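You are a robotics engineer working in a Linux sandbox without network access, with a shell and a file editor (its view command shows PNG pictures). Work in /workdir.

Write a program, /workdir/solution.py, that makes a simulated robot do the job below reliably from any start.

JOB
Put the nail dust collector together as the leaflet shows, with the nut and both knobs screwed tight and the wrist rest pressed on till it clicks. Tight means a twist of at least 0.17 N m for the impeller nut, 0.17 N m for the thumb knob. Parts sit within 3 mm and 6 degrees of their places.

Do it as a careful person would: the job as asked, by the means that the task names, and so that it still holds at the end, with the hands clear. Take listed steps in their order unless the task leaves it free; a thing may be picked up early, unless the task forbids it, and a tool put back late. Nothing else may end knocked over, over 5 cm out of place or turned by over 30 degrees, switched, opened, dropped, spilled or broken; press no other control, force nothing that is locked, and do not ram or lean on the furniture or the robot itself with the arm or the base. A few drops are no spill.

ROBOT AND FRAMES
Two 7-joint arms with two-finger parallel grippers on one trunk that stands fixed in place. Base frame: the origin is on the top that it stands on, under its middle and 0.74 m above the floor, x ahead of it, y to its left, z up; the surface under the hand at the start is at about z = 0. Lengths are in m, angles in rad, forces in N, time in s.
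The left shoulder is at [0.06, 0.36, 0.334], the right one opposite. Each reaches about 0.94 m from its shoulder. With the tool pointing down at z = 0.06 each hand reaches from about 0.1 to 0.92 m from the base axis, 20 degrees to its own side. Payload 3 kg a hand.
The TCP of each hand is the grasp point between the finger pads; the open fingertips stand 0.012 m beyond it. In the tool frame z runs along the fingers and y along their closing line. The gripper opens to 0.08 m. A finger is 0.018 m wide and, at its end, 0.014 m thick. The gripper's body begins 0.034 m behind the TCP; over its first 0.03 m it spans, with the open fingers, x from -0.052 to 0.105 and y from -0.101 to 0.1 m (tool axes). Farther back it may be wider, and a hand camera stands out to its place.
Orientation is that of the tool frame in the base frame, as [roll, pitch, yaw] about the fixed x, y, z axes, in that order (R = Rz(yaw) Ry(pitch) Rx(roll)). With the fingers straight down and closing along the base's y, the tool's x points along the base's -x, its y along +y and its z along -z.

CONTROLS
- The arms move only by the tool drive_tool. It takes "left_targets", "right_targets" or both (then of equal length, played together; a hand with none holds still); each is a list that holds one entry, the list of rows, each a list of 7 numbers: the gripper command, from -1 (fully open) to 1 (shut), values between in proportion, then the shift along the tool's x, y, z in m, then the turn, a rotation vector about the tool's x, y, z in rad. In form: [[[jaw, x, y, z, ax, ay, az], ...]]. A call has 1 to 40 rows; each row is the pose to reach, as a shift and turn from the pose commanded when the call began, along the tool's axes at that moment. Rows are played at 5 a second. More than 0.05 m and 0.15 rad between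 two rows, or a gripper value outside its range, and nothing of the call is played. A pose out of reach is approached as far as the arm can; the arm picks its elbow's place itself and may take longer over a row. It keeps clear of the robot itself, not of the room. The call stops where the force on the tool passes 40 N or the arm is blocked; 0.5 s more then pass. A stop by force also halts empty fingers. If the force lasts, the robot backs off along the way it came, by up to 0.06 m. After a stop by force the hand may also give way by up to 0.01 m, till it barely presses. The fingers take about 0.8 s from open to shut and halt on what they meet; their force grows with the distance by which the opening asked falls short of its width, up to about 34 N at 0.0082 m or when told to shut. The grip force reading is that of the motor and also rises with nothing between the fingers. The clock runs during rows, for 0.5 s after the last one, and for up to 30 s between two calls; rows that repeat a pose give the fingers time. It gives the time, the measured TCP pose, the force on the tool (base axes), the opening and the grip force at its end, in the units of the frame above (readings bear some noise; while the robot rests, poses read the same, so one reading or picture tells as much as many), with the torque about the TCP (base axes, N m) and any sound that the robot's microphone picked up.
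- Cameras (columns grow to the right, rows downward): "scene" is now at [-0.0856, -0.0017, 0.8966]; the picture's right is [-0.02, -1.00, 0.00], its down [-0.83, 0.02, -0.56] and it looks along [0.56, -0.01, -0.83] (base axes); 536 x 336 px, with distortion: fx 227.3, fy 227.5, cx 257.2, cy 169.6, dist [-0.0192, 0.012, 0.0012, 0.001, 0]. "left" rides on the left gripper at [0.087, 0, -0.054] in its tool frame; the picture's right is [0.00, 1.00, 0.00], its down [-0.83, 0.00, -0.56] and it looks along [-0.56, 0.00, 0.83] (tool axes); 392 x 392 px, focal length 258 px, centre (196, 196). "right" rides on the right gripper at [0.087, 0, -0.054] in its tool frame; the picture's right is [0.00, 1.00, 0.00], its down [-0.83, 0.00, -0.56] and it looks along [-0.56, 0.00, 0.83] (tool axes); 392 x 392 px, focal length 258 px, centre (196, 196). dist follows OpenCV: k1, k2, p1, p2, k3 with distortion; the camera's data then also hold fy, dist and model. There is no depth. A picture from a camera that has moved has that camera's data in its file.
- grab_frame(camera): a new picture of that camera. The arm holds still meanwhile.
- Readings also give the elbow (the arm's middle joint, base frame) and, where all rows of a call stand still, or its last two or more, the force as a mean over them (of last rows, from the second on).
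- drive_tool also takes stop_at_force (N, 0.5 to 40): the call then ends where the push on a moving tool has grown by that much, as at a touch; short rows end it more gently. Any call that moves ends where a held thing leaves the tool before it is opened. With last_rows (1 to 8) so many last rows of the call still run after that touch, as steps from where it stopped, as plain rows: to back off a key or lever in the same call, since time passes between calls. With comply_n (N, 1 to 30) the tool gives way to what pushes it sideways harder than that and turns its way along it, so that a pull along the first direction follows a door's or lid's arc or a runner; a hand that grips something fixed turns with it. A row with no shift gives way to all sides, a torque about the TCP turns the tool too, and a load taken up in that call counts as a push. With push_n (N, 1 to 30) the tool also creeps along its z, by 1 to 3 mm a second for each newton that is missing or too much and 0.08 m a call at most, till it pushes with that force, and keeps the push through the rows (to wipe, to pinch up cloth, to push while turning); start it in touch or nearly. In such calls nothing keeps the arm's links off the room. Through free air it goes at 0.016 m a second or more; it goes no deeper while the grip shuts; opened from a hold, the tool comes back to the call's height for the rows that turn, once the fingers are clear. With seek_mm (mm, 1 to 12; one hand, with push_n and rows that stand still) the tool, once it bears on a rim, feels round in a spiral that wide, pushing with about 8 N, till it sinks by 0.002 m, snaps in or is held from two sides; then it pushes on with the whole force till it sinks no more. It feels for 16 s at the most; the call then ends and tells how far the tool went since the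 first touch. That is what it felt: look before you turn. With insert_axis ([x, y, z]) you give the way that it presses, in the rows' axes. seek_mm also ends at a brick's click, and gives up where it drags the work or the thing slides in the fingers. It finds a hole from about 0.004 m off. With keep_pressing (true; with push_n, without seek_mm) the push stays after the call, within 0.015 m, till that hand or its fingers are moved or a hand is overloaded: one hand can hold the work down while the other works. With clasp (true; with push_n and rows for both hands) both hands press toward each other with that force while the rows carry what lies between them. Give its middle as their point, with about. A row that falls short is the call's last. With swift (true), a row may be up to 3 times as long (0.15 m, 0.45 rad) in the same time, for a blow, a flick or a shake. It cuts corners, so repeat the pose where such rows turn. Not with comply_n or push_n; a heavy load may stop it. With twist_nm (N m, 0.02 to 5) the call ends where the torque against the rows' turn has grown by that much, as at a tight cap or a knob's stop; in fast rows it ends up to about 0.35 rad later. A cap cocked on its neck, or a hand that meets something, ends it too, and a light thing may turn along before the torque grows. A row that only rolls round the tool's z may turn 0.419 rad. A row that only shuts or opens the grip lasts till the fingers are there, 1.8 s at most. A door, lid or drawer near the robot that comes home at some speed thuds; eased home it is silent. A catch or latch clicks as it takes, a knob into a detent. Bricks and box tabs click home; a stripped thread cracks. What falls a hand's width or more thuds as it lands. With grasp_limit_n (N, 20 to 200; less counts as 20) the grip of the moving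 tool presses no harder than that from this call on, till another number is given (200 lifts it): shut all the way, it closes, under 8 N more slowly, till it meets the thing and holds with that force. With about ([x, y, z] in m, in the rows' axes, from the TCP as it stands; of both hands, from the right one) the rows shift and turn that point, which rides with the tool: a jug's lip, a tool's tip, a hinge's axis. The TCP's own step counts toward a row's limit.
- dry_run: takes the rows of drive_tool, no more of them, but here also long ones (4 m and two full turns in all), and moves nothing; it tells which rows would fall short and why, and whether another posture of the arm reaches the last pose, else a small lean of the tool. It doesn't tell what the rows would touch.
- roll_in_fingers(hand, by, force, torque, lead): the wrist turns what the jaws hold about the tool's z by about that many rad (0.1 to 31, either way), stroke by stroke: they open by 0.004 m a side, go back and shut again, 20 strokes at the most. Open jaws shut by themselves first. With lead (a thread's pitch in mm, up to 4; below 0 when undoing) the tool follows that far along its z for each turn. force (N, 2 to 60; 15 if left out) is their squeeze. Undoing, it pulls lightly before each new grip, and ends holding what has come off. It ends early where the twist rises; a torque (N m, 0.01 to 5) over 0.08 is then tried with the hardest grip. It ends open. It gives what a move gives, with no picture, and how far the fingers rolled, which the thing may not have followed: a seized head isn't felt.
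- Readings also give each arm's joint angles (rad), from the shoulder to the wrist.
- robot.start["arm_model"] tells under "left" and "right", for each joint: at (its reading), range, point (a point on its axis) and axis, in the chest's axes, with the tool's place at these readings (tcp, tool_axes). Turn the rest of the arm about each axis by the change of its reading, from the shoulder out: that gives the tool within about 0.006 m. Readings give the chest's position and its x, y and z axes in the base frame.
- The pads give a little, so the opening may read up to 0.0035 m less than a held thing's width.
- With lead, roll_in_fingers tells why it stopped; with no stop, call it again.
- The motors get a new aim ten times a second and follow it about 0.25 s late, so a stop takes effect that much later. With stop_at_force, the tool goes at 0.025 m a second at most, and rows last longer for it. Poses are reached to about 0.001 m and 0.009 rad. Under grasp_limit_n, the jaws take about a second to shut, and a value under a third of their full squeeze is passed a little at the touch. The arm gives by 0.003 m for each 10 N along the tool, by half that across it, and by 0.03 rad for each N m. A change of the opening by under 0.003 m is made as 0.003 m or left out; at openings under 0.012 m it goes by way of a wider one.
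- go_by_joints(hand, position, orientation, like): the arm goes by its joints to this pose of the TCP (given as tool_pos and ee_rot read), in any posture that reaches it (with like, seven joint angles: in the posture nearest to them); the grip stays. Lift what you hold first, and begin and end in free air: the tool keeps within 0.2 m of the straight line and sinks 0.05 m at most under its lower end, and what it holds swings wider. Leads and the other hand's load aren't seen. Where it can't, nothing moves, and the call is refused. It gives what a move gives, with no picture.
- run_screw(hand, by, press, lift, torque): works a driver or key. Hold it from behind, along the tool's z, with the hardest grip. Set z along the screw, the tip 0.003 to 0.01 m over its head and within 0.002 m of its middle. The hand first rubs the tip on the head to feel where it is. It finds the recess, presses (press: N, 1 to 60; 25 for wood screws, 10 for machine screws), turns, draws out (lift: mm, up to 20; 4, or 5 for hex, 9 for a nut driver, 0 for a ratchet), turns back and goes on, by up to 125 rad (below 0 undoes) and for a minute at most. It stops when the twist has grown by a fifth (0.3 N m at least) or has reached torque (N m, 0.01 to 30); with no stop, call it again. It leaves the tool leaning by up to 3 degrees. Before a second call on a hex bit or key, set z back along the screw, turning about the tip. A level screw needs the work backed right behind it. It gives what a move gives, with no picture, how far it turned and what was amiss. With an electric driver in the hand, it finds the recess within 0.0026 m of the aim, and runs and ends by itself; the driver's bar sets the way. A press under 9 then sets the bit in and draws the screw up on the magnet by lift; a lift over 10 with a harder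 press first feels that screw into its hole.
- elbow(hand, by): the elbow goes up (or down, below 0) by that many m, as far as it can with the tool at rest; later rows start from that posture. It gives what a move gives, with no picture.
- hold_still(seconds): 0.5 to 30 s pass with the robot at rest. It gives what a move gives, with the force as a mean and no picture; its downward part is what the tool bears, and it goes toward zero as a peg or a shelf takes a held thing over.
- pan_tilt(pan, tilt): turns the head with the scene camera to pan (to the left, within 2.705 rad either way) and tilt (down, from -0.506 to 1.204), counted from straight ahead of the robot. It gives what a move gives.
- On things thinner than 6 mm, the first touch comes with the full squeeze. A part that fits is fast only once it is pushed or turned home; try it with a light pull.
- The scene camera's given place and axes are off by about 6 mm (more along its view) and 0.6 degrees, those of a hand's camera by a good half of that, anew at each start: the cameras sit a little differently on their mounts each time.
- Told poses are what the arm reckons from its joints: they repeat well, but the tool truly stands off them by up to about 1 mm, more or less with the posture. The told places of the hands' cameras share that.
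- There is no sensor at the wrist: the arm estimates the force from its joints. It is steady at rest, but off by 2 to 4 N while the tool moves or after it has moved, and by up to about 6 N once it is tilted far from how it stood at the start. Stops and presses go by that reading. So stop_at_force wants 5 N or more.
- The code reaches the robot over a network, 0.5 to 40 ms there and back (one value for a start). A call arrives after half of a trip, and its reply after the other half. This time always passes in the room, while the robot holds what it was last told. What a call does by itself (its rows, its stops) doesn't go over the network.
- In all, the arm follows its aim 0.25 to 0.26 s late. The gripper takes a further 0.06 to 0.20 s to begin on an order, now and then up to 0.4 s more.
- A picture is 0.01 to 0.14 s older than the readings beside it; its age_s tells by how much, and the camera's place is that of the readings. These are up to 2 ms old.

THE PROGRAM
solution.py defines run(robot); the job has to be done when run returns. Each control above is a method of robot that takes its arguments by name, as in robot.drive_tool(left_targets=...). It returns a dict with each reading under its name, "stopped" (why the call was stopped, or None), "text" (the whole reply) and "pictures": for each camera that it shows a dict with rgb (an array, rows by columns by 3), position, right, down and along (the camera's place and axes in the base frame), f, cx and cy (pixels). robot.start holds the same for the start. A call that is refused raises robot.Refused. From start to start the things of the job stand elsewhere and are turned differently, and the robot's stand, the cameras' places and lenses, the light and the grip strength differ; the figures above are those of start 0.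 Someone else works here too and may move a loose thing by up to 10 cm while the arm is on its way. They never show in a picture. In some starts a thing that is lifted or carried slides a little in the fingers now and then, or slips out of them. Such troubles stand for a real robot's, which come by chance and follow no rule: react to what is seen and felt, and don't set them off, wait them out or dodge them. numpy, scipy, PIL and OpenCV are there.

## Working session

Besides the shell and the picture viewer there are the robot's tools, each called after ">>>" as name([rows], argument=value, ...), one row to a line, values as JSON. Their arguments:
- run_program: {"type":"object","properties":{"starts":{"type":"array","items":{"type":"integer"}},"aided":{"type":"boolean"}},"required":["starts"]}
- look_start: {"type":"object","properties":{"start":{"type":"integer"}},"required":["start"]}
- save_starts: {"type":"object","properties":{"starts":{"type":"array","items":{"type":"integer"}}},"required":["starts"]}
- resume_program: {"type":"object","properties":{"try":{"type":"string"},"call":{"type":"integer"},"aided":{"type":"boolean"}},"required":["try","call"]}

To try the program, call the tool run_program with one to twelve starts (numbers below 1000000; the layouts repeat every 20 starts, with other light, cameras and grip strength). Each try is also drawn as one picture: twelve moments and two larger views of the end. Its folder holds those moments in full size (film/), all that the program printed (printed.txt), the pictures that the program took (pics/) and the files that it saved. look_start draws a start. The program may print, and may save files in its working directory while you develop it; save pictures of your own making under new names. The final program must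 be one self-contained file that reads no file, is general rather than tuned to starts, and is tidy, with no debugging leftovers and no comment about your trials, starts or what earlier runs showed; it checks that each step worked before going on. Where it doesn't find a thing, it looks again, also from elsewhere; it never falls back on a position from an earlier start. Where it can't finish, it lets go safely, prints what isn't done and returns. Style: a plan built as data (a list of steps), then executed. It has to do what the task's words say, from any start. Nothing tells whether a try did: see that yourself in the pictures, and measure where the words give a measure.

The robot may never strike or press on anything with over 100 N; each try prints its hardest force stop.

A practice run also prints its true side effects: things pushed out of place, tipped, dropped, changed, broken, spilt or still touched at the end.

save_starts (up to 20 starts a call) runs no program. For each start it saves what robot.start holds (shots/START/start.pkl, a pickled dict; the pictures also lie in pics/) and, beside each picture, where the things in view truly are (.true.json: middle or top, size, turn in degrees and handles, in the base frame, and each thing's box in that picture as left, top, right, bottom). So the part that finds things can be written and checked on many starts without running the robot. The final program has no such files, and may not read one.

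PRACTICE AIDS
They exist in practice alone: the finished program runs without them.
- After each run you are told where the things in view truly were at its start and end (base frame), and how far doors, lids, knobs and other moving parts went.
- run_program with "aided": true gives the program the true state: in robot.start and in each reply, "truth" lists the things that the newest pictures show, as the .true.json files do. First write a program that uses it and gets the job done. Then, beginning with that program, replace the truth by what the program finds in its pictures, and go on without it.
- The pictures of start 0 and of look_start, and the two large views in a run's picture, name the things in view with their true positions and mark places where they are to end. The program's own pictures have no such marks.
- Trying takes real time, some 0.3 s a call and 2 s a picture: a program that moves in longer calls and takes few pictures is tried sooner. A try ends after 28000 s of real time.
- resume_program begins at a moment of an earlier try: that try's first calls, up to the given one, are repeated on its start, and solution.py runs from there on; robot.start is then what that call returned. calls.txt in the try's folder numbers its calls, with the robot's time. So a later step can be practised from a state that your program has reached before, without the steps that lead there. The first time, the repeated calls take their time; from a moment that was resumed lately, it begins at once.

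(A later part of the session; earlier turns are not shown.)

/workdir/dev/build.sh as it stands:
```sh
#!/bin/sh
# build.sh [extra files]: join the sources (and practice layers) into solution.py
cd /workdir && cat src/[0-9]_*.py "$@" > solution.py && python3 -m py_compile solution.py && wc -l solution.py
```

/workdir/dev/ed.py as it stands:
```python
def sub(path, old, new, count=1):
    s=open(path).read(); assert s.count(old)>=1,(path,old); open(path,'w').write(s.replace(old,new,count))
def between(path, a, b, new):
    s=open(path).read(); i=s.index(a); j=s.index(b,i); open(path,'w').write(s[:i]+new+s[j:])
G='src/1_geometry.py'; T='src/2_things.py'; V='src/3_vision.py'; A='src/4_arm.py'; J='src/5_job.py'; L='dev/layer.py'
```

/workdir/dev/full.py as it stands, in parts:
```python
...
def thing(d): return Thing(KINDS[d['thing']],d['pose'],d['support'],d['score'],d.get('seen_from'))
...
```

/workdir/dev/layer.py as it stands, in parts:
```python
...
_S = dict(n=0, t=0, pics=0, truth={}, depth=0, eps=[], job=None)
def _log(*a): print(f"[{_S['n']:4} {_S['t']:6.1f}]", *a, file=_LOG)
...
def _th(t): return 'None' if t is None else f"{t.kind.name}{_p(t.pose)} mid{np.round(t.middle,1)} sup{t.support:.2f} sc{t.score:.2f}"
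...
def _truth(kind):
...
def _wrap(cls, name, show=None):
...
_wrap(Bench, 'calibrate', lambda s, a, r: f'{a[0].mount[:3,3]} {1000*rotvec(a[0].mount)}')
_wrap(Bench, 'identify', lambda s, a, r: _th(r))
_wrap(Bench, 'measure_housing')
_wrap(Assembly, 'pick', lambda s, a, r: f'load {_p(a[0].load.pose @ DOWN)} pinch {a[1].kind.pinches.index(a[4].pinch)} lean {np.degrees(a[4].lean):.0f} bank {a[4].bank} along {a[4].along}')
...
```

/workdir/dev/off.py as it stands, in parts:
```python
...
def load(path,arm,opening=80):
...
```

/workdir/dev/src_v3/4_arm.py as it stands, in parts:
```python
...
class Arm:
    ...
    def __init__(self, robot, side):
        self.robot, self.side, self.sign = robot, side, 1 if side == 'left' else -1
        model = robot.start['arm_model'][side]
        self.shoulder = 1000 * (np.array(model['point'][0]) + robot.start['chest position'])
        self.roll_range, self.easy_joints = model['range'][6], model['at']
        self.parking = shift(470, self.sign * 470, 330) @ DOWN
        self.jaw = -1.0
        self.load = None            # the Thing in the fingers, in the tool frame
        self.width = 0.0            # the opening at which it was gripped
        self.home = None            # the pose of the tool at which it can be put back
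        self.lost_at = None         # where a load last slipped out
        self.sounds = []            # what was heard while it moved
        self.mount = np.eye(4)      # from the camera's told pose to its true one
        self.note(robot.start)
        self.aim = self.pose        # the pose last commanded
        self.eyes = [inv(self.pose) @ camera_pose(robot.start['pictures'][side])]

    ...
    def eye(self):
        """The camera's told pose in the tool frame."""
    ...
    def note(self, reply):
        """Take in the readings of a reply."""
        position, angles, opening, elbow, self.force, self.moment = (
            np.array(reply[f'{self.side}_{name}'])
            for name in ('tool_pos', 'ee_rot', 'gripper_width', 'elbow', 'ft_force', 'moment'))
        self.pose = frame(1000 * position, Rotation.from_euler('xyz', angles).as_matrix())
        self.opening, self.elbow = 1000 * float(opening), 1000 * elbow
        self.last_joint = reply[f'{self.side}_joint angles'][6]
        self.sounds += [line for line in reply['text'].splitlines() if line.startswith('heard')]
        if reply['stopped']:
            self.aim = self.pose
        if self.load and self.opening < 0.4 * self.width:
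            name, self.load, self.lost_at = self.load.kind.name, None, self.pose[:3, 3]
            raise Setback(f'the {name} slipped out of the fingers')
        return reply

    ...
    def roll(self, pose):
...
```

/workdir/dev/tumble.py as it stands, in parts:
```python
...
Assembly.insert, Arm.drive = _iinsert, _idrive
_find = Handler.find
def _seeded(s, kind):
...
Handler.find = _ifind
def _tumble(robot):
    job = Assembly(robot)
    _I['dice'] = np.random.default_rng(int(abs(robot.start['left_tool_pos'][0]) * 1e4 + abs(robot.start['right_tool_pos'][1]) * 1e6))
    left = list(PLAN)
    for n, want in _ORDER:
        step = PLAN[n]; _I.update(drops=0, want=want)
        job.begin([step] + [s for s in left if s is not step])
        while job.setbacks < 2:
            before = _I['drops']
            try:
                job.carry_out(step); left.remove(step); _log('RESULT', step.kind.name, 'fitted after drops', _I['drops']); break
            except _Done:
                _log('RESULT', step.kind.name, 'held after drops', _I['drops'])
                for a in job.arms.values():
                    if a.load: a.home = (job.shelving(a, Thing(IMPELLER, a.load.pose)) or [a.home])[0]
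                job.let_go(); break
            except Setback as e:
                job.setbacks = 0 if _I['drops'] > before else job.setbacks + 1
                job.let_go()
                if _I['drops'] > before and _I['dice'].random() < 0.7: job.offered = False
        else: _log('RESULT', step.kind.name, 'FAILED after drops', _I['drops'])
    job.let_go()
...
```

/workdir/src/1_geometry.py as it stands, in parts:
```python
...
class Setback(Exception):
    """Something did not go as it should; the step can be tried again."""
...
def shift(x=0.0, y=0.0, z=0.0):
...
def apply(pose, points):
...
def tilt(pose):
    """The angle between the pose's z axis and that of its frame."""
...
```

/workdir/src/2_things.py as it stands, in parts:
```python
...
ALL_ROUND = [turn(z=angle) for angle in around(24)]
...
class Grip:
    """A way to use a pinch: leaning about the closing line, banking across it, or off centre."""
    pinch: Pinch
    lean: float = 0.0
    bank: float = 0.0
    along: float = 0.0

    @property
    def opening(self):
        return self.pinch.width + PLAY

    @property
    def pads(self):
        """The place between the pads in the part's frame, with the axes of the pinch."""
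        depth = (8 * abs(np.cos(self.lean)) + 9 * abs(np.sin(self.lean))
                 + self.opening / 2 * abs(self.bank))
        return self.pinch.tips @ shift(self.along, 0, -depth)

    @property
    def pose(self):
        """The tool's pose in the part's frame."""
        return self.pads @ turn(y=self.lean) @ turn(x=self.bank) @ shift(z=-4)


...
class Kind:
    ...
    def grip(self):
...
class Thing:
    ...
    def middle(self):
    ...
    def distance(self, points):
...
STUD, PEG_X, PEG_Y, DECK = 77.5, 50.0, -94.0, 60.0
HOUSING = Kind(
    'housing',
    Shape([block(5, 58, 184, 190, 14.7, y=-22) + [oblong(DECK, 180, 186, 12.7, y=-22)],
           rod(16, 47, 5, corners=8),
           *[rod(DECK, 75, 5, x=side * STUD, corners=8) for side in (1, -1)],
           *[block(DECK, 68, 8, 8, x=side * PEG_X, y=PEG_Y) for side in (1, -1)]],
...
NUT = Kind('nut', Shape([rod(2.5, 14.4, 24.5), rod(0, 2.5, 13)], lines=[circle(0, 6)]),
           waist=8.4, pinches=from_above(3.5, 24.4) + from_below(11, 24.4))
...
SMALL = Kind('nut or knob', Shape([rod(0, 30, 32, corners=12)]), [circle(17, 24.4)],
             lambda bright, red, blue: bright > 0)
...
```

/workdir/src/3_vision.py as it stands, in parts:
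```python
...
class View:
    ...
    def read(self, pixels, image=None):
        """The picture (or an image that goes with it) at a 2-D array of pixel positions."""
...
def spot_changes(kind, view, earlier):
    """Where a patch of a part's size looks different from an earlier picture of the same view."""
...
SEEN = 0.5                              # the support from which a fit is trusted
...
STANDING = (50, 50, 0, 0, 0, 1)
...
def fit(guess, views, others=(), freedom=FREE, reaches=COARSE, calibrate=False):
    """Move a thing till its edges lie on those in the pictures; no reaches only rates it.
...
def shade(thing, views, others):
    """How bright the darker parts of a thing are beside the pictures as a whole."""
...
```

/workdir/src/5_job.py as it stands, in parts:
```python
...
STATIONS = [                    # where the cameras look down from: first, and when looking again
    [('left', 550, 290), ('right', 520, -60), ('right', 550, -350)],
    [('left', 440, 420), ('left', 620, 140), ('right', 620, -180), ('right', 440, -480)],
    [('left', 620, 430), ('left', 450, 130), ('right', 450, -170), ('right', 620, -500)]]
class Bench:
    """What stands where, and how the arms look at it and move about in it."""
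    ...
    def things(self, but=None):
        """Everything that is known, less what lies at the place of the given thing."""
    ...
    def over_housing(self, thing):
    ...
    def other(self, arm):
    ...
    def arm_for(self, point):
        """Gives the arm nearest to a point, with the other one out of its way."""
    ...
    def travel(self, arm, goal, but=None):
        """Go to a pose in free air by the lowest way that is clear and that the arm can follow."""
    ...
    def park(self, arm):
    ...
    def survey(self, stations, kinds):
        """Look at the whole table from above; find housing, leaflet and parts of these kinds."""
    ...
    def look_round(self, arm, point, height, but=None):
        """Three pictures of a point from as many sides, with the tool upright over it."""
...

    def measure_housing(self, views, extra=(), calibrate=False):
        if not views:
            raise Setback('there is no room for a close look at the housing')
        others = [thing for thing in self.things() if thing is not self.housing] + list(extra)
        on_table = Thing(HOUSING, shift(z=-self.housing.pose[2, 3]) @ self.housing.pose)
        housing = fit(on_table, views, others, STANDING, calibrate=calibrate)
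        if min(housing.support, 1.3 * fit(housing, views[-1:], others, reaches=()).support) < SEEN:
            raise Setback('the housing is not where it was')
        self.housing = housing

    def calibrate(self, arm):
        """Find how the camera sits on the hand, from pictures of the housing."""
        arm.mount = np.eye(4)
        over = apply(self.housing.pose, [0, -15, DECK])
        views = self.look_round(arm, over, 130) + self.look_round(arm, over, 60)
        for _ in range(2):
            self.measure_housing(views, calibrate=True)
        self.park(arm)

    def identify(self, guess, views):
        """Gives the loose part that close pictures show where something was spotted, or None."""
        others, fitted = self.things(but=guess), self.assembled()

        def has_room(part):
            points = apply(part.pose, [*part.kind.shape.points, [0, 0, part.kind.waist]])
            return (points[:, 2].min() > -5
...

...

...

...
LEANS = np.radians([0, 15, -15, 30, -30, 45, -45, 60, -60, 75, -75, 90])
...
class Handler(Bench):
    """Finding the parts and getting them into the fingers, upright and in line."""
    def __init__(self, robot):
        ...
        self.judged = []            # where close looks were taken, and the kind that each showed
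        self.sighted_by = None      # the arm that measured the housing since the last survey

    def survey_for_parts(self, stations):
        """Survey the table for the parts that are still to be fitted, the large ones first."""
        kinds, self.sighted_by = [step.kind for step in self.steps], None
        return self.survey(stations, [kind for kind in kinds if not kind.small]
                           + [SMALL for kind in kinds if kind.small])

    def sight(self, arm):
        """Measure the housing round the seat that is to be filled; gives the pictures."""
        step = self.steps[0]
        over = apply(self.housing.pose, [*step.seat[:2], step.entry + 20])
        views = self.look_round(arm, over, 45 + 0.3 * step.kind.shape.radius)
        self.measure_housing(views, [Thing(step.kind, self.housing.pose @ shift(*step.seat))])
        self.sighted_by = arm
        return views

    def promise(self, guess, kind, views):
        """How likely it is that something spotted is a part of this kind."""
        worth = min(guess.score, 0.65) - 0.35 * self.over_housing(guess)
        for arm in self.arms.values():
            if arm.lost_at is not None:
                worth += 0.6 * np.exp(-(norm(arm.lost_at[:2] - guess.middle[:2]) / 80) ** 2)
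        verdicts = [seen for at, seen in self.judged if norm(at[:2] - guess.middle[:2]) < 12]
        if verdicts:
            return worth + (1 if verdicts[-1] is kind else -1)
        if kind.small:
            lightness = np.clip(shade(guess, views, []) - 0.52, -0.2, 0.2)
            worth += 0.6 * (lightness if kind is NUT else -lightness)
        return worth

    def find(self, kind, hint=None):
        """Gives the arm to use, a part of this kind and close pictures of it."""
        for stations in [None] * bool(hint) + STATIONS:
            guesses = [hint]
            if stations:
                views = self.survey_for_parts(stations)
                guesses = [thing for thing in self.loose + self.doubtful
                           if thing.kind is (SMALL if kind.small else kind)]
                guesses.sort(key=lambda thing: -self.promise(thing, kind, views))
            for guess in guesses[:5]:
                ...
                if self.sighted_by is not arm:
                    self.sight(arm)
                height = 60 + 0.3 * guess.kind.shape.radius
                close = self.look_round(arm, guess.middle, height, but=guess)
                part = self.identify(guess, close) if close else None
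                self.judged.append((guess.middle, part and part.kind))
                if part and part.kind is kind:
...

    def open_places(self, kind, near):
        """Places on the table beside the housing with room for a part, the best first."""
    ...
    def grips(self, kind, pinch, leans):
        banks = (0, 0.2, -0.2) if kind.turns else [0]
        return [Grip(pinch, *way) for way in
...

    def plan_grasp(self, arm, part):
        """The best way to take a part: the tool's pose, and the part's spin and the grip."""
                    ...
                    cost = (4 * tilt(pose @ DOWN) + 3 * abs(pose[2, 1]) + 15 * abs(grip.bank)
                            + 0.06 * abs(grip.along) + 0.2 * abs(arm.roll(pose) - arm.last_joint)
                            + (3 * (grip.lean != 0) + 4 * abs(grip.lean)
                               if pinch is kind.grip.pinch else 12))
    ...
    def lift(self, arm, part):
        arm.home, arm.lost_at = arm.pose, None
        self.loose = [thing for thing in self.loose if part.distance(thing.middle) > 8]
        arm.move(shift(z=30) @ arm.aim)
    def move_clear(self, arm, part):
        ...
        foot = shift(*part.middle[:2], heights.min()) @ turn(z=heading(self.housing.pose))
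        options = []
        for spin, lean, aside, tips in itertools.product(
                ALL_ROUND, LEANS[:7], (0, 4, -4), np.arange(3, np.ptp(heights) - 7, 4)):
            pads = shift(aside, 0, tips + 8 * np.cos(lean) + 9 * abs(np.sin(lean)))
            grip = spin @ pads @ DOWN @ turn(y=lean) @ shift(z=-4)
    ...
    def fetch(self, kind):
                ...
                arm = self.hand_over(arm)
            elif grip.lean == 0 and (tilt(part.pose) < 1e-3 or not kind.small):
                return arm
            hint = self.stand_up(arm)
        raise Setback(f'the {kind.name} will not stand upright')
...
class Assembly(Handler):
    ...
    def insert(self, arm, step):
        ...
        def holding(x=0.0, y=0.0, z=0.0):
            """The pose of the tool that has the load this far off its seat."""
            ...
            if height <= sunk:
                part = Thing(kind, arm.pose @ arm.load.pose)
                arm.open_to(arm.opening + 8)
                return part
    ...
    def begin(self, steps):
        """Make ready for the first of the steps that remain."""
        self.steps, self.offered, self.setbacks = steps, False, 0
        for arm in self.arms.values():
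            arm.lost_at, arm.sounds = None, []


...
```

```bash
cd /workdir; cat > /tmp/ed1.py <<'EOF'
exec(open('dev/ed.py').read())
# where a load last left the fingers
sub(A,"        self.lost_at = None         # where a load last slipped out\n","        self.left_at = None         # where a load last left the fingers\n")
sub(A,"name, self.load, self.lost_at = self.load.kind.name, None, self.pose[:3, 3]","name, self.load, self.left_at = self.load.kind.name, None, self.pose[:2, 3]")
sub(J,"        arm.home, arm.lost_at = arm.pose, None\n","        arm.home, arm.left_at = arm.pose, None\n")
sub(J,"""        self.steps, self.offered, self.setbacks = steps, False, 0
        for arm in self.arms.values():
            arm.lost_at, arm.sounds = None, []
""","""        self.steps, self.offered, self.setbacks, self.earlier = steps, False, 0, {}
        for arm in self.arms.values():
            arm.left_at, arm.sounds = None, []
""")
sub(J,"""                part = Thing(kind, arm.pose @ arm.load.pose)
                arm.open_to""","""                part, arm.left_at = Thing(kind, arm.pose @ arm.load.pose), arm.pose[:2, 3]
                arm.open_to""")
between(J,"    def measure_housing(","    def identify(",'''    def measure_housing(self, views, extra=(), calibrate=False):
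        """Gives whether close pictures show the housing well enough to tell just where it is."""
        if not views:
            raise Setback('there is no room for a close look at the housing')
        others = [thing for thing in self.things() if thing is not self.housing] + list(extra)
        on_table = Thing(HOUSING, shift(z=-self.housing.pose[2, 3]) @ self.housing.pose)
        housing = fit(on_table, views, others, STANDING, calibrate=calibrate)
        if min(housing.support, 1.3 * fit(housing, views[-1:], others, reaches=()).support) < SEEN:
            return False
        self.housing = housing
        return True

    def calibrate(self, arm):
        """Find how the camera sits on the hand, from pictures of the housing."""
        arm.mount = np.eye(4)
        over = apply(self.housing.pose, [0, -15, DECK])
        views = self.look_round(arm, over, 130) + self.look_round(arm, over, 60)
        if not all(self.measure_housing(views, calibrate=True) for _ in range(2)):
            raise Setback('the housing is not where it was')
        self.park(arm)

''')
between(J,"        self.sighted_by = None      #","    def open_places(",'''        self.sighted_by = None      # the arm that measured the housing since the last survey
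        self.earlier = {}           # the first picture from each station in the step in hand

    def survey_for_parts(self, stations):
        """Survey the table for the parts that are still to be fitted, the large ones first."""
        kinds, self.sighted_by = [step.kind for step in self.steps], None
        views = self.survey(stations, [kind for kind in kinds if not kind.small]
                            + [SMALL for kind in kinds if kind.small])
        self.earlier = dict(zip(stations, views)) | self.earlier
        return views

    def sight(self, arm):
        """Measure the housing round the seat that is to be filled; gives the pictures."""
        step = self.steps[0]
        over = apply(self.housing.pose, [*step.seat[:2], step.entry + 20])
        views = self.look_round(arm, over, 45 + 0.3 * step.kind.shape.radius)
        seated = Thing(step.kind, self.housing.pose @ shift(*step.seat))
        self.sighted_by = arm if self.measure_housing(views, [seated]) else None
        return views

    def astray(self, guess):
        """How far something spotted lies from where the part last left the fingers."""
        return min((norm(arm.left_at - guess.middle[:2]) for arm in self.arms.values()
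                    if arm.left_at is not None), default=np.inf)

    def promise(self, guess, kind, views):
        """How likely it is that something spotted is a part of this kind."""
        worth = (min(guess.score, 0.65) - 0.35 * self.over_housing(guess)
                 + 0.6 * np.exp(-(self.astray(guess) / 80) ** 2))
        verdicts = [seen for at, seen in self.judged if norm(at[:2] - guess.middle[:2]) < 12]
        if verdicts:
            return worth + (1 if verdicts[-1] is kind else -1)
        if kind.small:
            lightness = np.clip(shade(guess, views, []) - 0.52, -0.2, 0.2)
            worth += 0.6 * (lightness if kind is NUT else -lightness)
        return worth

    def changes(self, kind, stations, views):
        """Where a part that left the fingers may have come to lie, going by what has changed."""
        guesses, found = [guess for station, view in zip(stations, views)
                          for guess in spot_changes(kind, view, self.earlier[station])], []
        for guess in guesses:
            guess.score *= np.exp(-self.astray(guess) / 200)
        for guess in sorted(guesses, key=lambda guess: -guess.score):
            if guess.score > 0.04 and all(other.distance(guess.middle) > 8 for other in found):
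                found.append(guess)
        return found

    def guesses(self, kind, stations):
        """Survey the table; gives the places where a part may lie, the likeliest first."""
        views, sort = self.survey_for_parts(stations), SMALL if kind.small else kind
        spotted = [thing for thing in self.loose + self.doubtful if thing.kind is sort]
        spotted.sort(key=lambda thing: -self.promise(thing, kind, views))
        changed = self.changes(sort, stations, views)[:3]
        return changed[:1] + spotted[:1] + changed[1:] + spotted[1:5]

    def find(self, kind, hint=None):
        """Gives the arm to use, a part of this kind and close pictures of it."""
        for stations in [None] * bool(hint) + STATIONS:
            for guess in self.guesses(kind, stations) if stations else [hint]:
                arm = self.arm_for(guess.middle)
                if self.sighted_by is not arm:
                    self.sight(arm)
                height = 60 + 0.3 * guess.kind.shape.radius
                close = self.look_round(arm, guess.middle, height, but=guess)
                part = self.identify(guess, close) if close else None
                self.judged.append((guess.middle, part and part.kind))
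                if part and part.kind is kind:
                    return arm, part, close
        raise Setback(f'the {kind.name} is not to be found')

''')
sub(J,"""            elif grip.lean == 0 and (tilt(part.pose) < 1e-3 or not kind.small):
                return arm
""","""            elif (self.sighted_by is arm and grip.lean == 0
                  and (tilt(part.pose) < 1e-3 or not kind.small)):
                return arm
""")
sub(J,"""            self.sight(arm)
            self.travel(arm, holding(z=depth + 20))
""","""            self.sight(arm)
            if self.sighted_by is not arm:
                raise Setback('the housing is not where it was')
            self.travel(arm, holding(z=depth + 20))
""")
# banked grips may ride higher
sub(T,"""    along: float = 0.0

""","""    rise: float = 0.0
    along: float = 0.0

""")
sub(T,"""                 + self.opening / 2 * abs(self.bank))""","""                 + self.opening / 2 * abs(self.bank) + self.rise)""")
sub(T,"leaning about the closing line, banking across it, or off centre.","leaning about the closing line, banking across it, or shifted.")
between(J,"        banks = (0, 0.2, -0.2)","    def plan_grasp",'''        banks = [(0, 0), *itertools.product((0.2, -0.2), (0, 3))] if kind.turns else [(0, 0)]
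        return [Grip(pinch, lean, *bank, along) for lean, bank, along in
                itertools.product(leans, banks, set(np.linspace(-1, 1, 5) * pinch.slack))]

''')
sub(J,"""                            + 0.06 * abs(grip.along) + 0.2 * abs(arm.roll(pose) - arm.last_joint)
""","""                            + 0.7 * grip.rise + 0.06 * abs(grip.along)
                            + 0.2 * abs(arm.roll(pose) - arm.last_joint)
""")
sub(J,"""        options = []
        for spin, lean, aside, tips in itertools.product(
                ALL_ROUND, LEANS[:7], (0, 4, -4), np.arange(3, np.ptp(heights) - 7, 4)):
""","""        options, lying = [], abs(part.pose[2, 2]) < 0.7
        for spin, lean, aside, tips in itertools.product(
                ALL_ROUND, LEANS[:7], (0, 4, -4), np.arange(3, np.ptp(heights) - 7 - 6 * lying, 4)):
""")
sub(L,"_wrap(Bench, 'identify', lambda s, a, r: _th(r))\n","""_ident = Bench.identify
def _quiet_identify(s, guess, views):
    _S['depth'] += 1; _S['quiet'] = 1; t0 = _time.process_time()
    try: return _ident(s, guess, views)
    finally: _S['depth'] -= 1; _S['quiet'] = 0; _log('  identify took', f'{_time.process_time() - t0:.1f}s', [v.index for v in views], 'truth', _truth(guess.kind))
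Bench.identify = _quiet_identify
_wrap(Bench, 'identify', lambda s, a, r: _th(r))
_wrap(Handler, 'guesses', lambda s, a, r: '; '.join(f'{np.round(t.middle)} {t.score:.2f}' for t in r))
""")
sub(L,"_wrap(Bench, 'measure_housing')","_wrap(Bench, 'measure_housing', lambda s, a, r: r)")
EOF
python3 /tmp/ed1.py; grep -n lost_at src/* dev/*.py; cat sv/a[01].txt | cut -d' ' -f1 | sort | uniq -c; cat sv/a[01].txt | grep -v "^ok\|^none"
```

```text
dev/last_solution.py:552:        self.lost_at = None         # where a load last slipped out
dev/last_solution.py:576:            name, self.load, self.lost_at = self.load.kind.name, None, self.pose[:3, 3]
dev/last_solution.py:948:            if arm.lost_at is not None:
dev/last_solution.py:949:                worth += 0.6 * np.exp(-(norm(arm.lost_at[:2] - guess.middle[:2]) / 80) ** 2)
dev/last_solution.py:1039:        arm.home, arm.lost_at = arm.pose, None
dev/last_solution.py:1275:            arm.lost_at, arm.sounds = None, []
dev/tumble.py:41:    _S['eps'].append(dict(name='seeded', call=_S['n'], things=_pack(others), fitted=_pack(s.fitted), survey=_pack(views), close=_pack(close), truth=t, result=_pack(part), lost=[a.lost_at for a in s.arms.values()], kinds=[x.kind.name for x in s.steps]))
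      1 MISS
      3 none
     53 ok
MISS 24 784 i nut (575.8 -28.2 70.1 h175.7 t51.0) 0.41 old None (' nut', array([-4., -1., -7.]), 0, -107.0) 11s
```

```bash
cd /workdir; python3 - <<'EOF'
s=open('dev/tumble.py').read()
i=s.index("_find = Handler.find"); j=s.index("def _tumble")
new='''_guesses = Handler.guesses
def _iguesses(s, kind, stations):
    r = _guesses(s, kind, stations)
    key = {'nut': 'impeller nut', 'knob': 'thumb knob', 'impeller': 'fan impeller'}.get(kind.name, kind.name)
    _log('  TRUE', {(*np.round(1000 * np.array(t['centre'])).tolist(), t['tilt']) for v in _S['views'][-len(stations):] for t in v['truth'] or [] if key in t['name'] and 'board' not in t['name']})
    return r
Handler.guesses = _iguesses
'''
open('dev/tumble.py','w').write(s[:i]+new+s[j:])
EOF
dev/build.sh dev/layer.py; du -sh runs; df -h /workdir | tail -1
```

```text
1721 solution.py
764M	runs
/dev/vda        252G  2.2G   79G   3% /
```

>>> run_program(starts=[44,45,50,51,53,54,55,56,58,59,52,48], aided=true)

```text
start 44: the program ran to its end; ended at 1315 s after 627 calls; force stops 0; side effects: none; picture: runs/029_start44/film.png
truly, at the start (base frame, m): collector housing middle [0.509, -0.025, 0.038], turned 87.0 degrees; fan impeller middle [0.385, -0.314, 0.016], turned 118.0 degrees; pleated filter middle [0.395, 0.378, 0.021], turned -107.0 degrees; top grille middle [0.576, 0.345, 0.021], turned 94.0 degrees; impeller nut middle [0.535, -0.363, 0.014], turned 61.0 degrees; thumb knob middle [0.485, -0.386, 0.014], turned 17.0 degrees; thumb knob middle [0.532, -0.185, 0.02], turned 144.0 degrees; wrist rest middle [0.597, -0.257, 0.017], turned -109.0 degrees; impeller board middle [0.496, -0.268, 0.003], turned 79.0 degrees; filter board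 middle [0.504, 0.34, 0.003], turned 94.0 degrees; dust collector leaflet middle [0.202, -0.039, 0.133], turned 89.0 degrees
truly, at the end (base frame, m): collector housing middle [0.507, -0.027, 0.038], turned 87.0 degrees; pleated filter middle [0.486, -0.027, 0.069], turned 87.0 degrees; top grille middle [0.486, -0.027, 0.075], turned 87.0 degrees; thumb knob middle [0.489, 0.051, 0.077], turned 127.0 degrees; thumb knob middle [0.481, -0.103, 0.077], turned 125.0 degrees; wrist rest middle [0.579, -0.031, 0.071], turned -93.0 degrees; filter board middle [0.504, 0.34, 0.003], turned 94.0 degrees; impeller board middle [0.496, -0.268, 0.003], turned 79.0 degrees
The dust collector is put together.

start 45: the program ran to its end; ended at 1495 s after 714 calls; force stops 0; side effects: none; picture: runs/029_start45/film.png
truly, at the start (base frame, m): collector housing middle [0.479, -0.078, 0.038], turned 87.0 degrees; fan impeller middle [0.446, -0.335, 0.016], turned 100.0 degrees; pleated filter middle [0.47, 0.269, 0.021], turned 90.0 degrees; top grille middle [0.643, 0.358, 0.02], turned -170.0 degrees; thumb knob middle [0.511, -0.185, 0.014], turned -140.0 degrees; thumb knob middle [0.62, -0.205, 0.014], turned 7.0 degrees; wrist rest middle [0.571, -0.424, 0.017], turned 109.0 degrees; filter board middle [0.548, 0.27, 0.003], turned 90.0 degrees; impeller board middle [0.524, -0.349, 0.003], turned 81.0 degrees
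truly, at the end (base frame, m): collector housing middle [0.484, -0.081, 0.038], turned 88.0 degrees; pleated filter middle [0.462, -0.08, 0.069], turned 88.0 degrees; top grille middle [0.461, -0.08, 0.075], turned 88.0 degrees; thumb knob middle [0.458, -0.157, 0.077], turned 20.0 degrees; thumb knob middle [0.465, -0.003, 0.077], turned -35.0 degrees; wrist rest middle [0.556, -0.084, 0.071], turned -92.0 degrees; impeller board middle [0.524, -0.349, 0.003], turned 81.0 degrees; filter board middle [0.548, 0.27, 0.003], turned 90.0 degrees
The dust collector is put together.

start 50: the program ran to its end; ended at 1546 s after 742 calls; force stops 0; side effects: none; picture: runs/029_start50/film.png
truly, at the start (base frame, m): collector housing middle [0.453, 0.034, 0.038], turned 78.0 degrees; fan impeller middle [0.321, -0.321, 0.016], turned -60.0 degrees; pleated filter middle [0.356, 0.405, 0.021], turned -81.0 degrees; top grille middle [0.521, 0.43, 0.021], turned -91.0 degrees; impeller nut middle [0.529, -0.179, 0.014], turned 171.0 degrees; thumb knob middle [0.425, -0.115, 0.014], turned 118.0 degrees; thumb knob middle [0.33, -0.134, 0.014], turned -122.0 degrees; wrist rest middle [0.501, -0.333, 0.017], turned 113.0 degrees; filter board middle [0.451, 0.355, 0.003], turned 91.0 degrees; impeller board middle [0.442, -0.238, 0.003], turned 82.0 degrees
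truly, at the end (base frame, m): collector housing middle [0.45, 0.033, 0.038], turned 79.0 degrees; pleated filter middle [0.429, 0.036, 0.069], turned 79.0 degrees; top grille middle [0.429, 0.037, 0.075], turned 79.0 degrees; thumb knob middle [0.444, 0.112, 0.077], turned 117.0 degrees; thumb knob middle [0.414, -0.039, 0.077], turned 119.0 degrees; wrist rest middle [0.521, 0.019, 0.071], turned -101.0 degrees; filter board middle [0.451, 0.355, 0.003], turned 91.0 degrees; impeller board middle [0.442, -0.238, 0.003], turned 82.0 degrees
grille over the studs: the grille slipped out of the fingers
The dust collector is put together.

start 51: the program ran to its end; ended at 1331 s after 603 calls; force stops 0; side effects: none; picture: runs/029_start51/film.png
truly, at the start (base frame, m): collector housing middle [0.46, 0.01, 0.038], turned 90.0 degrees; fan impeller middle [0.459, -0.387, 0.016], turned 125.0 degrees; pleated filter middle [0.416, 0.301, 0.021], turned 95.0 degrees; top grille middle [0.581, 0.377, 0.02], turned 9.0 degrees; impeller nut middle [0.508, -0.262, 0.014], turned -57.0 degrees; thumb knob middle [0.498, -0.209, 0.02], turned -31.0 degrees; thumb knob middle [0.589, -0.243, 0.02], turned 119.0 degrees; wrist rest middle [0.398, -0.216, 0.016], turned 119.0 degrees; impeller board middle [0.533, -0.289, 0.003], turned 101.0 degrees; filter board middle [0.494, 0.307, 0.003], turned 95.0 degrees
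truly, at the end (base frame, m): collector housing middle [0.455, 0.007, 0.038], turned 90.0 degrees; pleated filter middle [0.433, 0.007, 0.069], turned 90.0 degrees; top grille middle [0.433, 0.007, 0.075], turned -90.0 degrees; thumb knob middle [0.433, -0.07, 0.077], turned 63.0 degrees; thumb knob middle [0.432, 0.084, 0.077], turned -150.0 degrees; wrist rest middle [0.527, 0.008, 0.071], turned -90.0 degrees; filter board middle [0.494, 0.307, 0.003], turned 95.0 degrees; impeller board middle [0.533, -0.289, 0.003], turned 101.0 degrees
The dust collector is put together.

start 53: the program ran to its end; ended at 1405 s after 663 calls; force stops 0; side effects: none; picture: runs/029_start53/film.png
truly, at the start (base frame, m): collector housing middle [0.495, -0.155, 0.038], turned 98.0 degrees; fan impeller middle [0.429, -0.498, 0.015], turned 5.0 degrees; pleated filter middle [0.451, 0.259, 0.021], turned 76.0 degrees; top grille middle [0.604, 0.154, 0.021], turned 82.0 degrees; impeller nut middle [0.488, -0.353, 0.014], turned 105.0 degrees; thumb knob middle [0.556, -0.539, 0.014], turned 147.0 degrees; thumb knob middle [0.652, -0.302, 0.014], turned 151.0 degrees; wrist rest middle [0.606, -0.399, 0.017], turned 49.0 degrees; filter board middle [0.531, 0.163, 0.003], turned 82.0 degrees; impeller board middle [0.528, -0.401, 0.003], turned 84.0 degrees; dust collector leaflet middle [0.249, -0.167, 0.133], turned 86.0 degrees
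truly, at the end (base frame, m): collector housing middle [0.493, -0.156, 0.038], turned 98.0 degrees; pleated filter middle [0.471, -0.16, 0.069], turned -81.0 degrees; top grille middle [0.471, -0.159, 0.075], turned 98.0 degrees; thumb knob middle [0.482, -0.235, 0.077], turned -126.0 degrees; thumb knob middle [0.46, -0.083, 0.077], turned -68.0 degrees; wrist rest middle [0.564, -0.146, 0.071], turned 98.0 degrees; impeller board middle [0.528, -0.401, 0.003], turned 84.0 degrees; dust collector leaflet middle [0.255, -0.158, 0.133], turned 87.0 degrees
grille over the studs: the grille slipped out of the fingers
The dust collector is put together.

start 54: the program ran to its end; ended at 1316 s after 615 calls; force stops 0; side effects: none; picture: runs/029_start54/film.png
truly, at the start (base frame, m): collector housing middle [0.538, -0.067, 0.038], turned 84.0 degrees; fan impeller middle [0.526, -0.44, 0.016], turned -152.0 degrees; pleated filter middle [0.462, 0.287, 0.021], turned 85.0 degrees; top grille middle [0.612, 0.273, 0.021], turned 85.0 degrees; impeller nut middle [0.476, -0.283, 0.014], turned -134.0 degrees; thumb knob middle [0.567, -0.202, 0.014], turned 160.0 degrees; thumb knob middle [0.471, -0.211, 0.014], turned 169.0 degrees; wrist rest middle [0.617, -0.349, 0.017], turned 92.0 degrees; impeller board middle [0.529, -0.337, 0.003], turned 92.0 degrees; filter board middle [0.539, 0.28, 0.003], turned 85.0 degrees
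truly, at the end (base frame, m): collector housing middle [0.536, -0.068, 0.038], turned 84.0 degrees; pleated filter middle [0.514, -0.067, 0.069], turned 84.0 degrees; top grille middle [0.514, -0.066, 0.075], turned 84.0 degrees; thumb knob middle [0.522, 0.01, 0.077], turned 126.0 degrees; thumb knob middle [0.506, -0.143, 0.077], turned 128.0 degrees; wrist rest middle [0.607, -0.076, 0.071], turned -96.0 degrees; impeller board middle [0.529, -0.337, 0.003], turned 92.0 degrees; filter board middle [0.539, 0.28, 0.003], turned 85.0 degrees
The dust collector is put together.

start 55: the program ran to its end; ended at 1288 s after 599 calls; force stops 0; side effects: none; picture: runs/029_start55/film.png
truly, at the start (base frame, m): collector housing middle [0.528, -0.164, 0.038], turned 82.0 degrees; fan impeller middle [0.431, -0.494, 0.016], turned 11.0 degrees; pleated filter middle [0.494, 0.169, 0.021], turned 92.0 degrees; top grille middle [0.645, 0.173, 0.021], turned 92.0 degrees; impeller nut middle [0.647, -0.511, 0.008], turned -177.0 degrees; thumb knob middle [0.538, -0.412, 0.02], turned -110.0 degrees; thumb knob middle [0.599, -0.524, 0.02], turned 2.0 degrees; wrist rest middle [0.615, -0.374, 0.016], turned 112.0 degrees; impeller board middle [0.504, -0.434, 0.003], turned 95.0 degrees; filter board middle [0.572, 0.171, 0.003], turned 92.0 degrees; dust collector leaflet middle [0.263, -0.102, 0.133], turned 92.0 degrees
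truly, at the end (base frame, m): collector housing middle [0.525, -0.165, 0.038], turned 81.0 degrees; pleated filter middle [0.504, -0.162, 0.069], turned 82.0 degrees; top grille middle [0.504, -0.161, 0.075], turned 82.0 degrees; thumb knob middle [0.492, -0.237, 0.077], turned -29.0 degrees; thumb knob middle [0.515, -0.085, 0.077], turned 117.0 degrees; wrist rest middle [0.596, -0.175, 0.071], turned 81.0 degrees; impeller board middle [0.504, -0.434, 0.003], turned 95.0 degrees
The dust collector is put together.

start 56: the program ran to its end; ended at 1727 s after 916 calls; force stops 0; side effects: none; picture: runs/029_start56/film.png
truly, at the start (base frame, m): collector housing middle [0.549, 0.041, 0.038], turned 97.0 degrees; fan impeller middle [0.498, -0.338, 0.015], turned -108.0 degrees; pleated filter middle [0.463, 0.346, 0.021], turned 90.0 degrees; top grille middle [0.658, 0.423, 0.02], turned 27.0 degrees; impeller nut middle [0.472, -0.142, 0.014], turned -170.0 degrees; thumb knob middle [0.643, -0.102, 0.014], turned 168.0 degrees; thumb knob middle [0.585, -0.298, 0.02], turned -158.0 degrees; wrist rest middle [0.61, -0.224, 0.017], turned -8.0 degrees; filter board middle [0.541, 0.346, 0.003], turned 90.0 degrees; impeller board middle [0.548, -0.228, 0.003], turned 89.0 degrees
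truly, at the end (base frame, m): collector housing middle [0.547, 0.04, 0.038], turned 97.0 degrees; pleated filter middle [0.526, 0.037, 0.069], turned -84.0 degrees; top grille middle [0.526, 0.037, 0.075], turned 96.0 degrees; thumb knob middle [0.517, 0.114, 0.077], turned 101.0 degrees; thumb knob middle [0.534, -0.039, 0.077], turned -76.0 degrees; wrist rest middle [0.619, 0.048, 0.071], turned 97.0 degrees; filter board middle [0.541, 0.346, 0.003], turned 90.0 degrees; impeller board middle [0.548, -0.228, 0.003], turned 89.0 degrees
grille over the studs: the grille slipped out of the fingers
wrist rest clicked on: the wrist rest slipped out of the fingers
wrist rest clicked on: there is no room to grip the wrist rest
The dust collector is put together.

start 58: the program ran to its end; ended at 1367 s after 643 calls; force stops 0; side effects: none; picture: runs/029_start58/film.png
truly, at the start (base frame, m): collector housing middle [0.48, -0.109, 0.038], turned 85.0 degrees; fan impeller middle [0.474, -0.472, 0.016], turned 61.0 degrees; pleated filter middle [0.458, 0.295, 0.021], turned -163.0 degrees; top grille middle [0.638, 0.221, 0.021], turned 87.0 degrees; impeller nut middle [0.572, -0.362, 0.014], turned -157.0 degrees; thumb knob middle [0.605, -0.285, 0.02], turned -159.0 degrees; thumb knob middle [0.525, -0.251, 0.014], turned -122.0 degrees; wrist rest middle [0.627, -0.485, 0.016], turned 52.0 degrees; filter board middle [0.565, 0.225, 0.003], turned 87.0 degrees; impeller board middle [0.548, -0.387, 0.003], turned 98.0 degrees; dust collector leaflet middle [0.239, -0.072, 0.133], turned 85.0 degrees
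truly, at the end (base frame, m): collector housing middle [0.477, -0.109, 0.038], turned 85.0 degrees; pleated filter middle [0.456, -0.108, 0.069], turned 84.0 degrees; top grille middle [0.456, -0.108, 0.075], turned 85.0 degrees; thumb knob middle [0.463, -0.03, 0.077], turned -79.0 degrees; thumb knob middle [0.448, -0.184, 0.077], turned -156.0 degrees; wrist rest middle [0.549, -0.116, 0.071], turned 85.0 degrees; impeller board middle [0.548, -0.387, 0.003], turned 98.0 degrees; filter board middle [0.565, 0.225, 0.003], turned 87.0 degrees
grille over the studs: the grille is not where it was
The dust collector is put together.

start 59: the program ran to its end; ended at 1620 s after 798 calls; force stops 0; side effects: none; picture: runs/029_start59/film.png
truly, at the start (base frame, m): collector housing middle [0.453, -0.017, 0.038], turned 77.0 degrees; fan impeller middle [0.423, -0.347, 0.016], turned -179.0 degrees; pleated filter middle [0.429, 0.391, 0.021], turned 9.0 degrees; top grille middle [0.585, 0.31, 0.021], turned 82.0 degrees; impeller nut middle [0.402, -0.258, 0.012], turned -178.0 degrees; thumb knob middle [0.432, -0.135, 0.014], turned 104.0 degrees; thumb knob middle [0.502, -0.381, 0.02], turned 169.0 degrees; wrist rest middle [0.536, -0.246, 0.017], turned -91.0 degrees; impeller board middle [0.52, -0.283, 0.003], turned 96.0 degrees; filter board middle [0.512, 0.321, 0.003], turned 82.0 degrees
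truly, at the end (base frame, m): collector housing middle [0.448, -0.017, 0.038], turned 77.0 degrees; pleated filter middle [0.427, -0.013, 0.069], turned -103.0 degrees; top grille middle [0.426, -0.012, 0.075], turned -103.0 degrees; thumb knob middle [0.444, 0.063, 0.077], turned -93.0 degrees; thumb knob middle [0.409, -0.087, 0.077], turned 65.0 degrees; wrist rest middle [0.518, -0.033, 0.071], turned -103.0 degrees; filter board middle [0.512, 0.321, 0.003], turned 82.0 degrees; impeller board middle [0.52, -0.283, 0.003], turned 96.0 degrees
The dust collector is put together.

start 52: the program ran to its end; ended at 1421 s after 681 calls; force stops 0; side effects: none; picture: runs/029_start52/film.png
truly, at the start (base frame, m): collector housing middle [0.455, 0.004, 0.038], turned 88.0 degrees; fan impeller middle [0.378, -0.171, 0.016], turned 77.0 degrees; pleated filter middle [0.425, 0.307, 0.021], turned 92.0 degrees; top grille middle [0.576, 0.312, 0.021], turned 92.0 degrees; impeller nut middle [0.458, -0.175, 0.014], turned -36.0 degrees; thumb knob middle [0.495, -0.229, 0.02], turned -97.0 degrees; thumb knob middle [0.567, -0.102, 0.012], turned -43.0 degrees; wrist rest middle [0.556, -0.298, 0.017], turned -77.0 degrees; filter board middle [0.503, 0.31, 0.003], turned 92.0 degrees; impeller board middle [0.467, -0.24, 0.003], turned 78.0 degrees; dust collector leaflet middle [0.209, 0.037, 0.133], turned 90.0 degrees
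truly, at the end (base frame, m): collector housing middle [0.453, 0.002, 0.038], turned 89.0 degrees; pleated filter middle [0.431, 0.002, 0.069], turned 89.0 degrees; top grille middle [0.432, 0.002, 0.075], turned 88.0 degrees; thumb knob middle [0.429, -0.075, 0.077], turned 18.0 degrees; thumb knob middle [0.433, 0.079, 0.077], turned -151.0 degrees; wrist rest middle [0.525, 0.0, 0.071], turned 89.0 degrees; filter board middle [0.503, 0.31, 0.003], turned 92.0 degrees; impeller board middle [0.467, -0.24, 0.003], turned 78.0 degrees
The dust collector is put together.

start 48: the program ran to its end; ended at 1497 s after 717 calls; force stops 0; side effects: none; picture: runs/029_start48/film.png
truly, at the start (base frame, m): collector housing middle [0.428, -0.071, 0.038], turned 102.0 degrees; fan impeller middle [0.346, -0.369, 0.016], turned 6.0 degrees; pleated filter middle [0.372, 0.356, 0.021], turned -56.0 degrees; top grille middle [0.521, 0.246, 0.021], turned 85.0 degrees; impeller nut middle [0.39, -0.223, 0.014], turned 166.0 degrees; thumb knob middle [0.535, -0.18, 0.014], turned -137.0 degrees; thumb knob middle [0.456, -0.341, 0.02], turned 111.0 degrees; wrist rest middle [0.502, -0.35, 0.017], turned 82.0 degrees; filter board middle [0.448, 0.252, 0.003], turned 85.0 degrees; impeller board middle [0.418, -0.323, 0.003], turned 82.0 degrees
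truly, at the end (base frame, m): collector housing middle [0.425, -0.073, 0.038], turned 102.0 degrees; pleated filter middle [0.404, -0.077, 0.069], turned -79.0 degrees; top grille middle [0.404, -0.078, 0.075], turned 102.0 degrees; thumb knob middle [0.387, -0.002, 0.077], turned -88.0 degrees; thumb knob middle [0.42, -0.153, 0.077], turned 173.0 degrees; wrist rest middle [0.495, -0.058, 0.071], turned 102.0 degrees; impeller board middle [0.418, -0.323, 0.003], turned 82.0 degrees; filter board middle [0.448, 0.252, 0.003], turned 85.0 degrees
The dust collector is put together.
```

```bash
cd /workdir; cat sv/a[01].txt | cut -d' ' -f1 | sort | uniq -c; cat sv/a[01].txt | grep -v "^ok\|^none"; ps aux | grep e5.py | head -3; python3 dev/sm2.py $(ls runs | grep ^029); grep -h "END cpu" runs/029*/log.txt
```

```text
      4 MISS
      1 WRONG
     51 none
    235 ok
MISS 33 543 i nut (456.9 -227.2 76.5 h-33.9 t112.6) 0.40 old 0.6 (' nut', array([ 4., -4., -6.]), 0, -172.0) 11s
MISS 39 1024 s grille (488.3 107.4 44.3 h-12.2 t148.7) 0.51 old 0.71 ('ille', array([ 2., 12., 18.]), 37, -14.0) 11s
MISS 24 784 i nut (575.8 -28.2 70.1 h175.7 t51.0) 0.41 old None (' nut', array([-4., -1., -7.]), 0, -107.0) 11s
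MISS 30 1268 s knob (439.8 -98.8 12.9 h-122.7 t59.2) 0.26 old 0.27 ('knob', array([-14.,   3.,  -8.]), 90, -176.0) 14s
WRONG 35 639 i knob (504.9 -157.7 -3.2 h-0.2 t0.0) 0.67 old 0.7 (' nut', array([ 95., -15.,  58.]), 0, 29.0) 17s
agent     4622  0.0  0.0   4320  2652 ?        S    00:16   0:00 grep e5.py
== 029_start44
       imp(z6 t0 s.79) pick ins13 OK nut(z5 t0 s.72) pick ins12 OK fil(z6 t0 s.85) pick ins14 OK gri(z6 t0 s.75) pick ins12 OK kno(z-0 t0 s.67) pick ins18 OK kno(z5 t0 s.72) pick ins29 OK res(z6 t0 s.83) pick ins11 OK
== 029_start45
       imp(z6 t0 s.86) pick ins12 OK nut(z4 t29 s.63) pickL30 stand nut(z60 t0 s.64) pick ins10 OK fil(z6 t0 s.86) pick ins12 OK gri(z4 t3 s.80) pick ins12 OK kno(z-0 t0 s.77) pick ins11 OK kno(z27 t180 s.76) move kno(z33 t180 s.74) pick1 hand stand kno(z60 t0 s.72) pick ins16 OK res(z5 t0 s.89) pick ins12 OK
== 029_start48
       imp(z6 t0 s.76) pickL15 stand imp(z5 t6 s.76) pick ins12 OK nut(z6 t0 s.59) pickL15 stand nut(z60 t0 s.61) pick ins10 OK fil(z6 t0 s.86) pick ins13 OK gri(z6 t0 s.78) pick ins12 OK kno(z27 t180 s.69) pick1L15 hand stand kno(z60 t0 s.65) pick ins16 OK kno(z6 t0 s.63) pick ins11 OK res(z6 t0 s.75) pick ins11 OK
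== 029_start50
       imp(z6 t7 s.85) pickL15 stand imp(z6 t0 s.87) pick ins12 OK nut(z6 t0 s.65) pick ins12 OK fil(z6 t0 s.84) pick ins13 OK gri(z6 t0 s.76) pick !slip@363 gri(z5 t0 s.82) pick ins13 OK kno(z-1 t0 s.71) pick ins14 OK kno(z-1 t0 s.71) pick ins12 OK res(z6 t0 s.90) pick ins13 OK
== 029_start51
       imp(z6 t0 s.86) pick ins12 OK nut(z6 t0 s.67) pick ins12 OK fil(z6 t0 s.79) pick ins12 OK gri(z5 t4 s.74) pick ins12 OK kno(z6 t0 s.69) pick ins12 OK kno(z6 t0 s.71) pick ins11 OK res(z5 t6 s.91) pick ins13 OK
== 029_start52
       imp(z6 t0 s.82) pick ins12 OK nut(z6 t0 s.58) pick ins12 OK fil(z6 t0 s.76) pick ins12 OK gri(z5 t0 s.77) pick ins12 OK kno(z12 t90 s.74) move kno(z18 t91 s.71) pickL90 stand kno(z60 t0 s.70) pick ins10 OK kno(z6 t0 s.69) pick ins17 OK res(z6 t0 s.85) pick ins24 OK
== 029_start53
       imp(z6 t7 s.88) pick ins13 OK nut(z6 t0 s.61) pick ins12 OK fil(z6 t0 s.77) pick ins13 OK gri(z6 t0 s.72) !slip@334 none gri(z6 t0 s.66) pick ins12 OK kno(z-0 t0 s.78) pick ins12 OK kno(z-0 t0 s.73) pick ins11 OK res(z6 t0 s.87) pick ins11 OK
== 029_start54
       imp(z6 t7 s.85) pick ins12 OK nut(z6 t0 s.59) pick ins12 OK fil(z6 t0 s.79) pick ins12 OK gri(z6 t0 s.71) pick ins12 OK kno(z-0 t0 s.71) pick ins12 OK kno(z-0 t0 s.74) pick ins17 OK res(z6 t0 s.87) pick ins12 OK
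== 029_start55
       imp(z6 t0 s.84) pick ins12 OK nut(z0 t0 s.64) pick ins12 OK fil(z6 t0 s.77) pick ins12 OK gri(z6 t0 s.68) pick ins12 OK kno(z6 t0 s.74) pick ins12 OK kno(z6 t0 s.69) pick ins11 OK res(z6 t8 s.91) pick ins11 OK
== 029_start56
       none imp(z-0 t0 s.78) pick ins12 OK nut(z6 t0 s.54) pick ins12 OK fil(z6 t0 s.69) pick ins13 OK gri(z4 t3 s.71) pick !slip@376 none gri(z4 t3 s.70) pick ins12 OK kno(z-0 t0 s.71) pick ins24 OK kno(z6 t0 s.69) pick ins11 OK res(z6 t0 s.82) pick !slip@722 res(z30 t147 s.62) !792<there is no room to grip wrist rest> none res(z6 t0 s.77) pick ins11 OK
== 029_start58
       imp(z6 t0 s.85) pick ins12 OK nut(z6 t0 s.60) pick ins12 OK fil(z5 t0 s.73) pick ins12 OK gri(z6 t0 s.68) !324<grille is not where it was> gri(z6 t0 s.67) pick ins12 OK kno(z6 t0 s.72) pick ins11 OK kno(z-1 t0 s.71) pick ins11 OK res(z5 t4 s.88) pick ins11 OK
== 029_start59
       imp(z6 t0 s.85) pick ins14 OK nut(z6 t35 s.61) pickL30 stand nut(z60 t0 s.57) pick ins10 OK fil(z6 t0 s.78) pick ins12 OK gri(z5 t0 s.71) pick ins13 OK kno(z27 t180 s.80) pick1L-15 hand stand kno(z60 t0 s.70) pick ins10 OK none none none none kno(z18 t90 s.77) pickL90 stand kno(z60 t0 s.70) pick ins10 OK res(z6 t0 s.87) pick ins11 OK
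[ 627 1315.4] END cpu 179.280664935
[ 714 1494.9] END cpu 223.655570329
[ 717 1497.3] END cpu 212.225183296
[ 742 1545.7] END cpu 224.677339872
[ 603 1331.4] END cpu 176.321949564
[ 681 1421.2] END cpu 206.863181767
[ 663 1405.3] END cpu 208.674011094
[ 615 1316.4] END cpu 180.96509557
[ 599 1288.2] END cpu 178.110974953
[ 916 1726.9] END cpu 310.192911203
[ 643 1367.0] END cpu 195.643536848
[ 798 1619.8] END cpu 280.168788978
```

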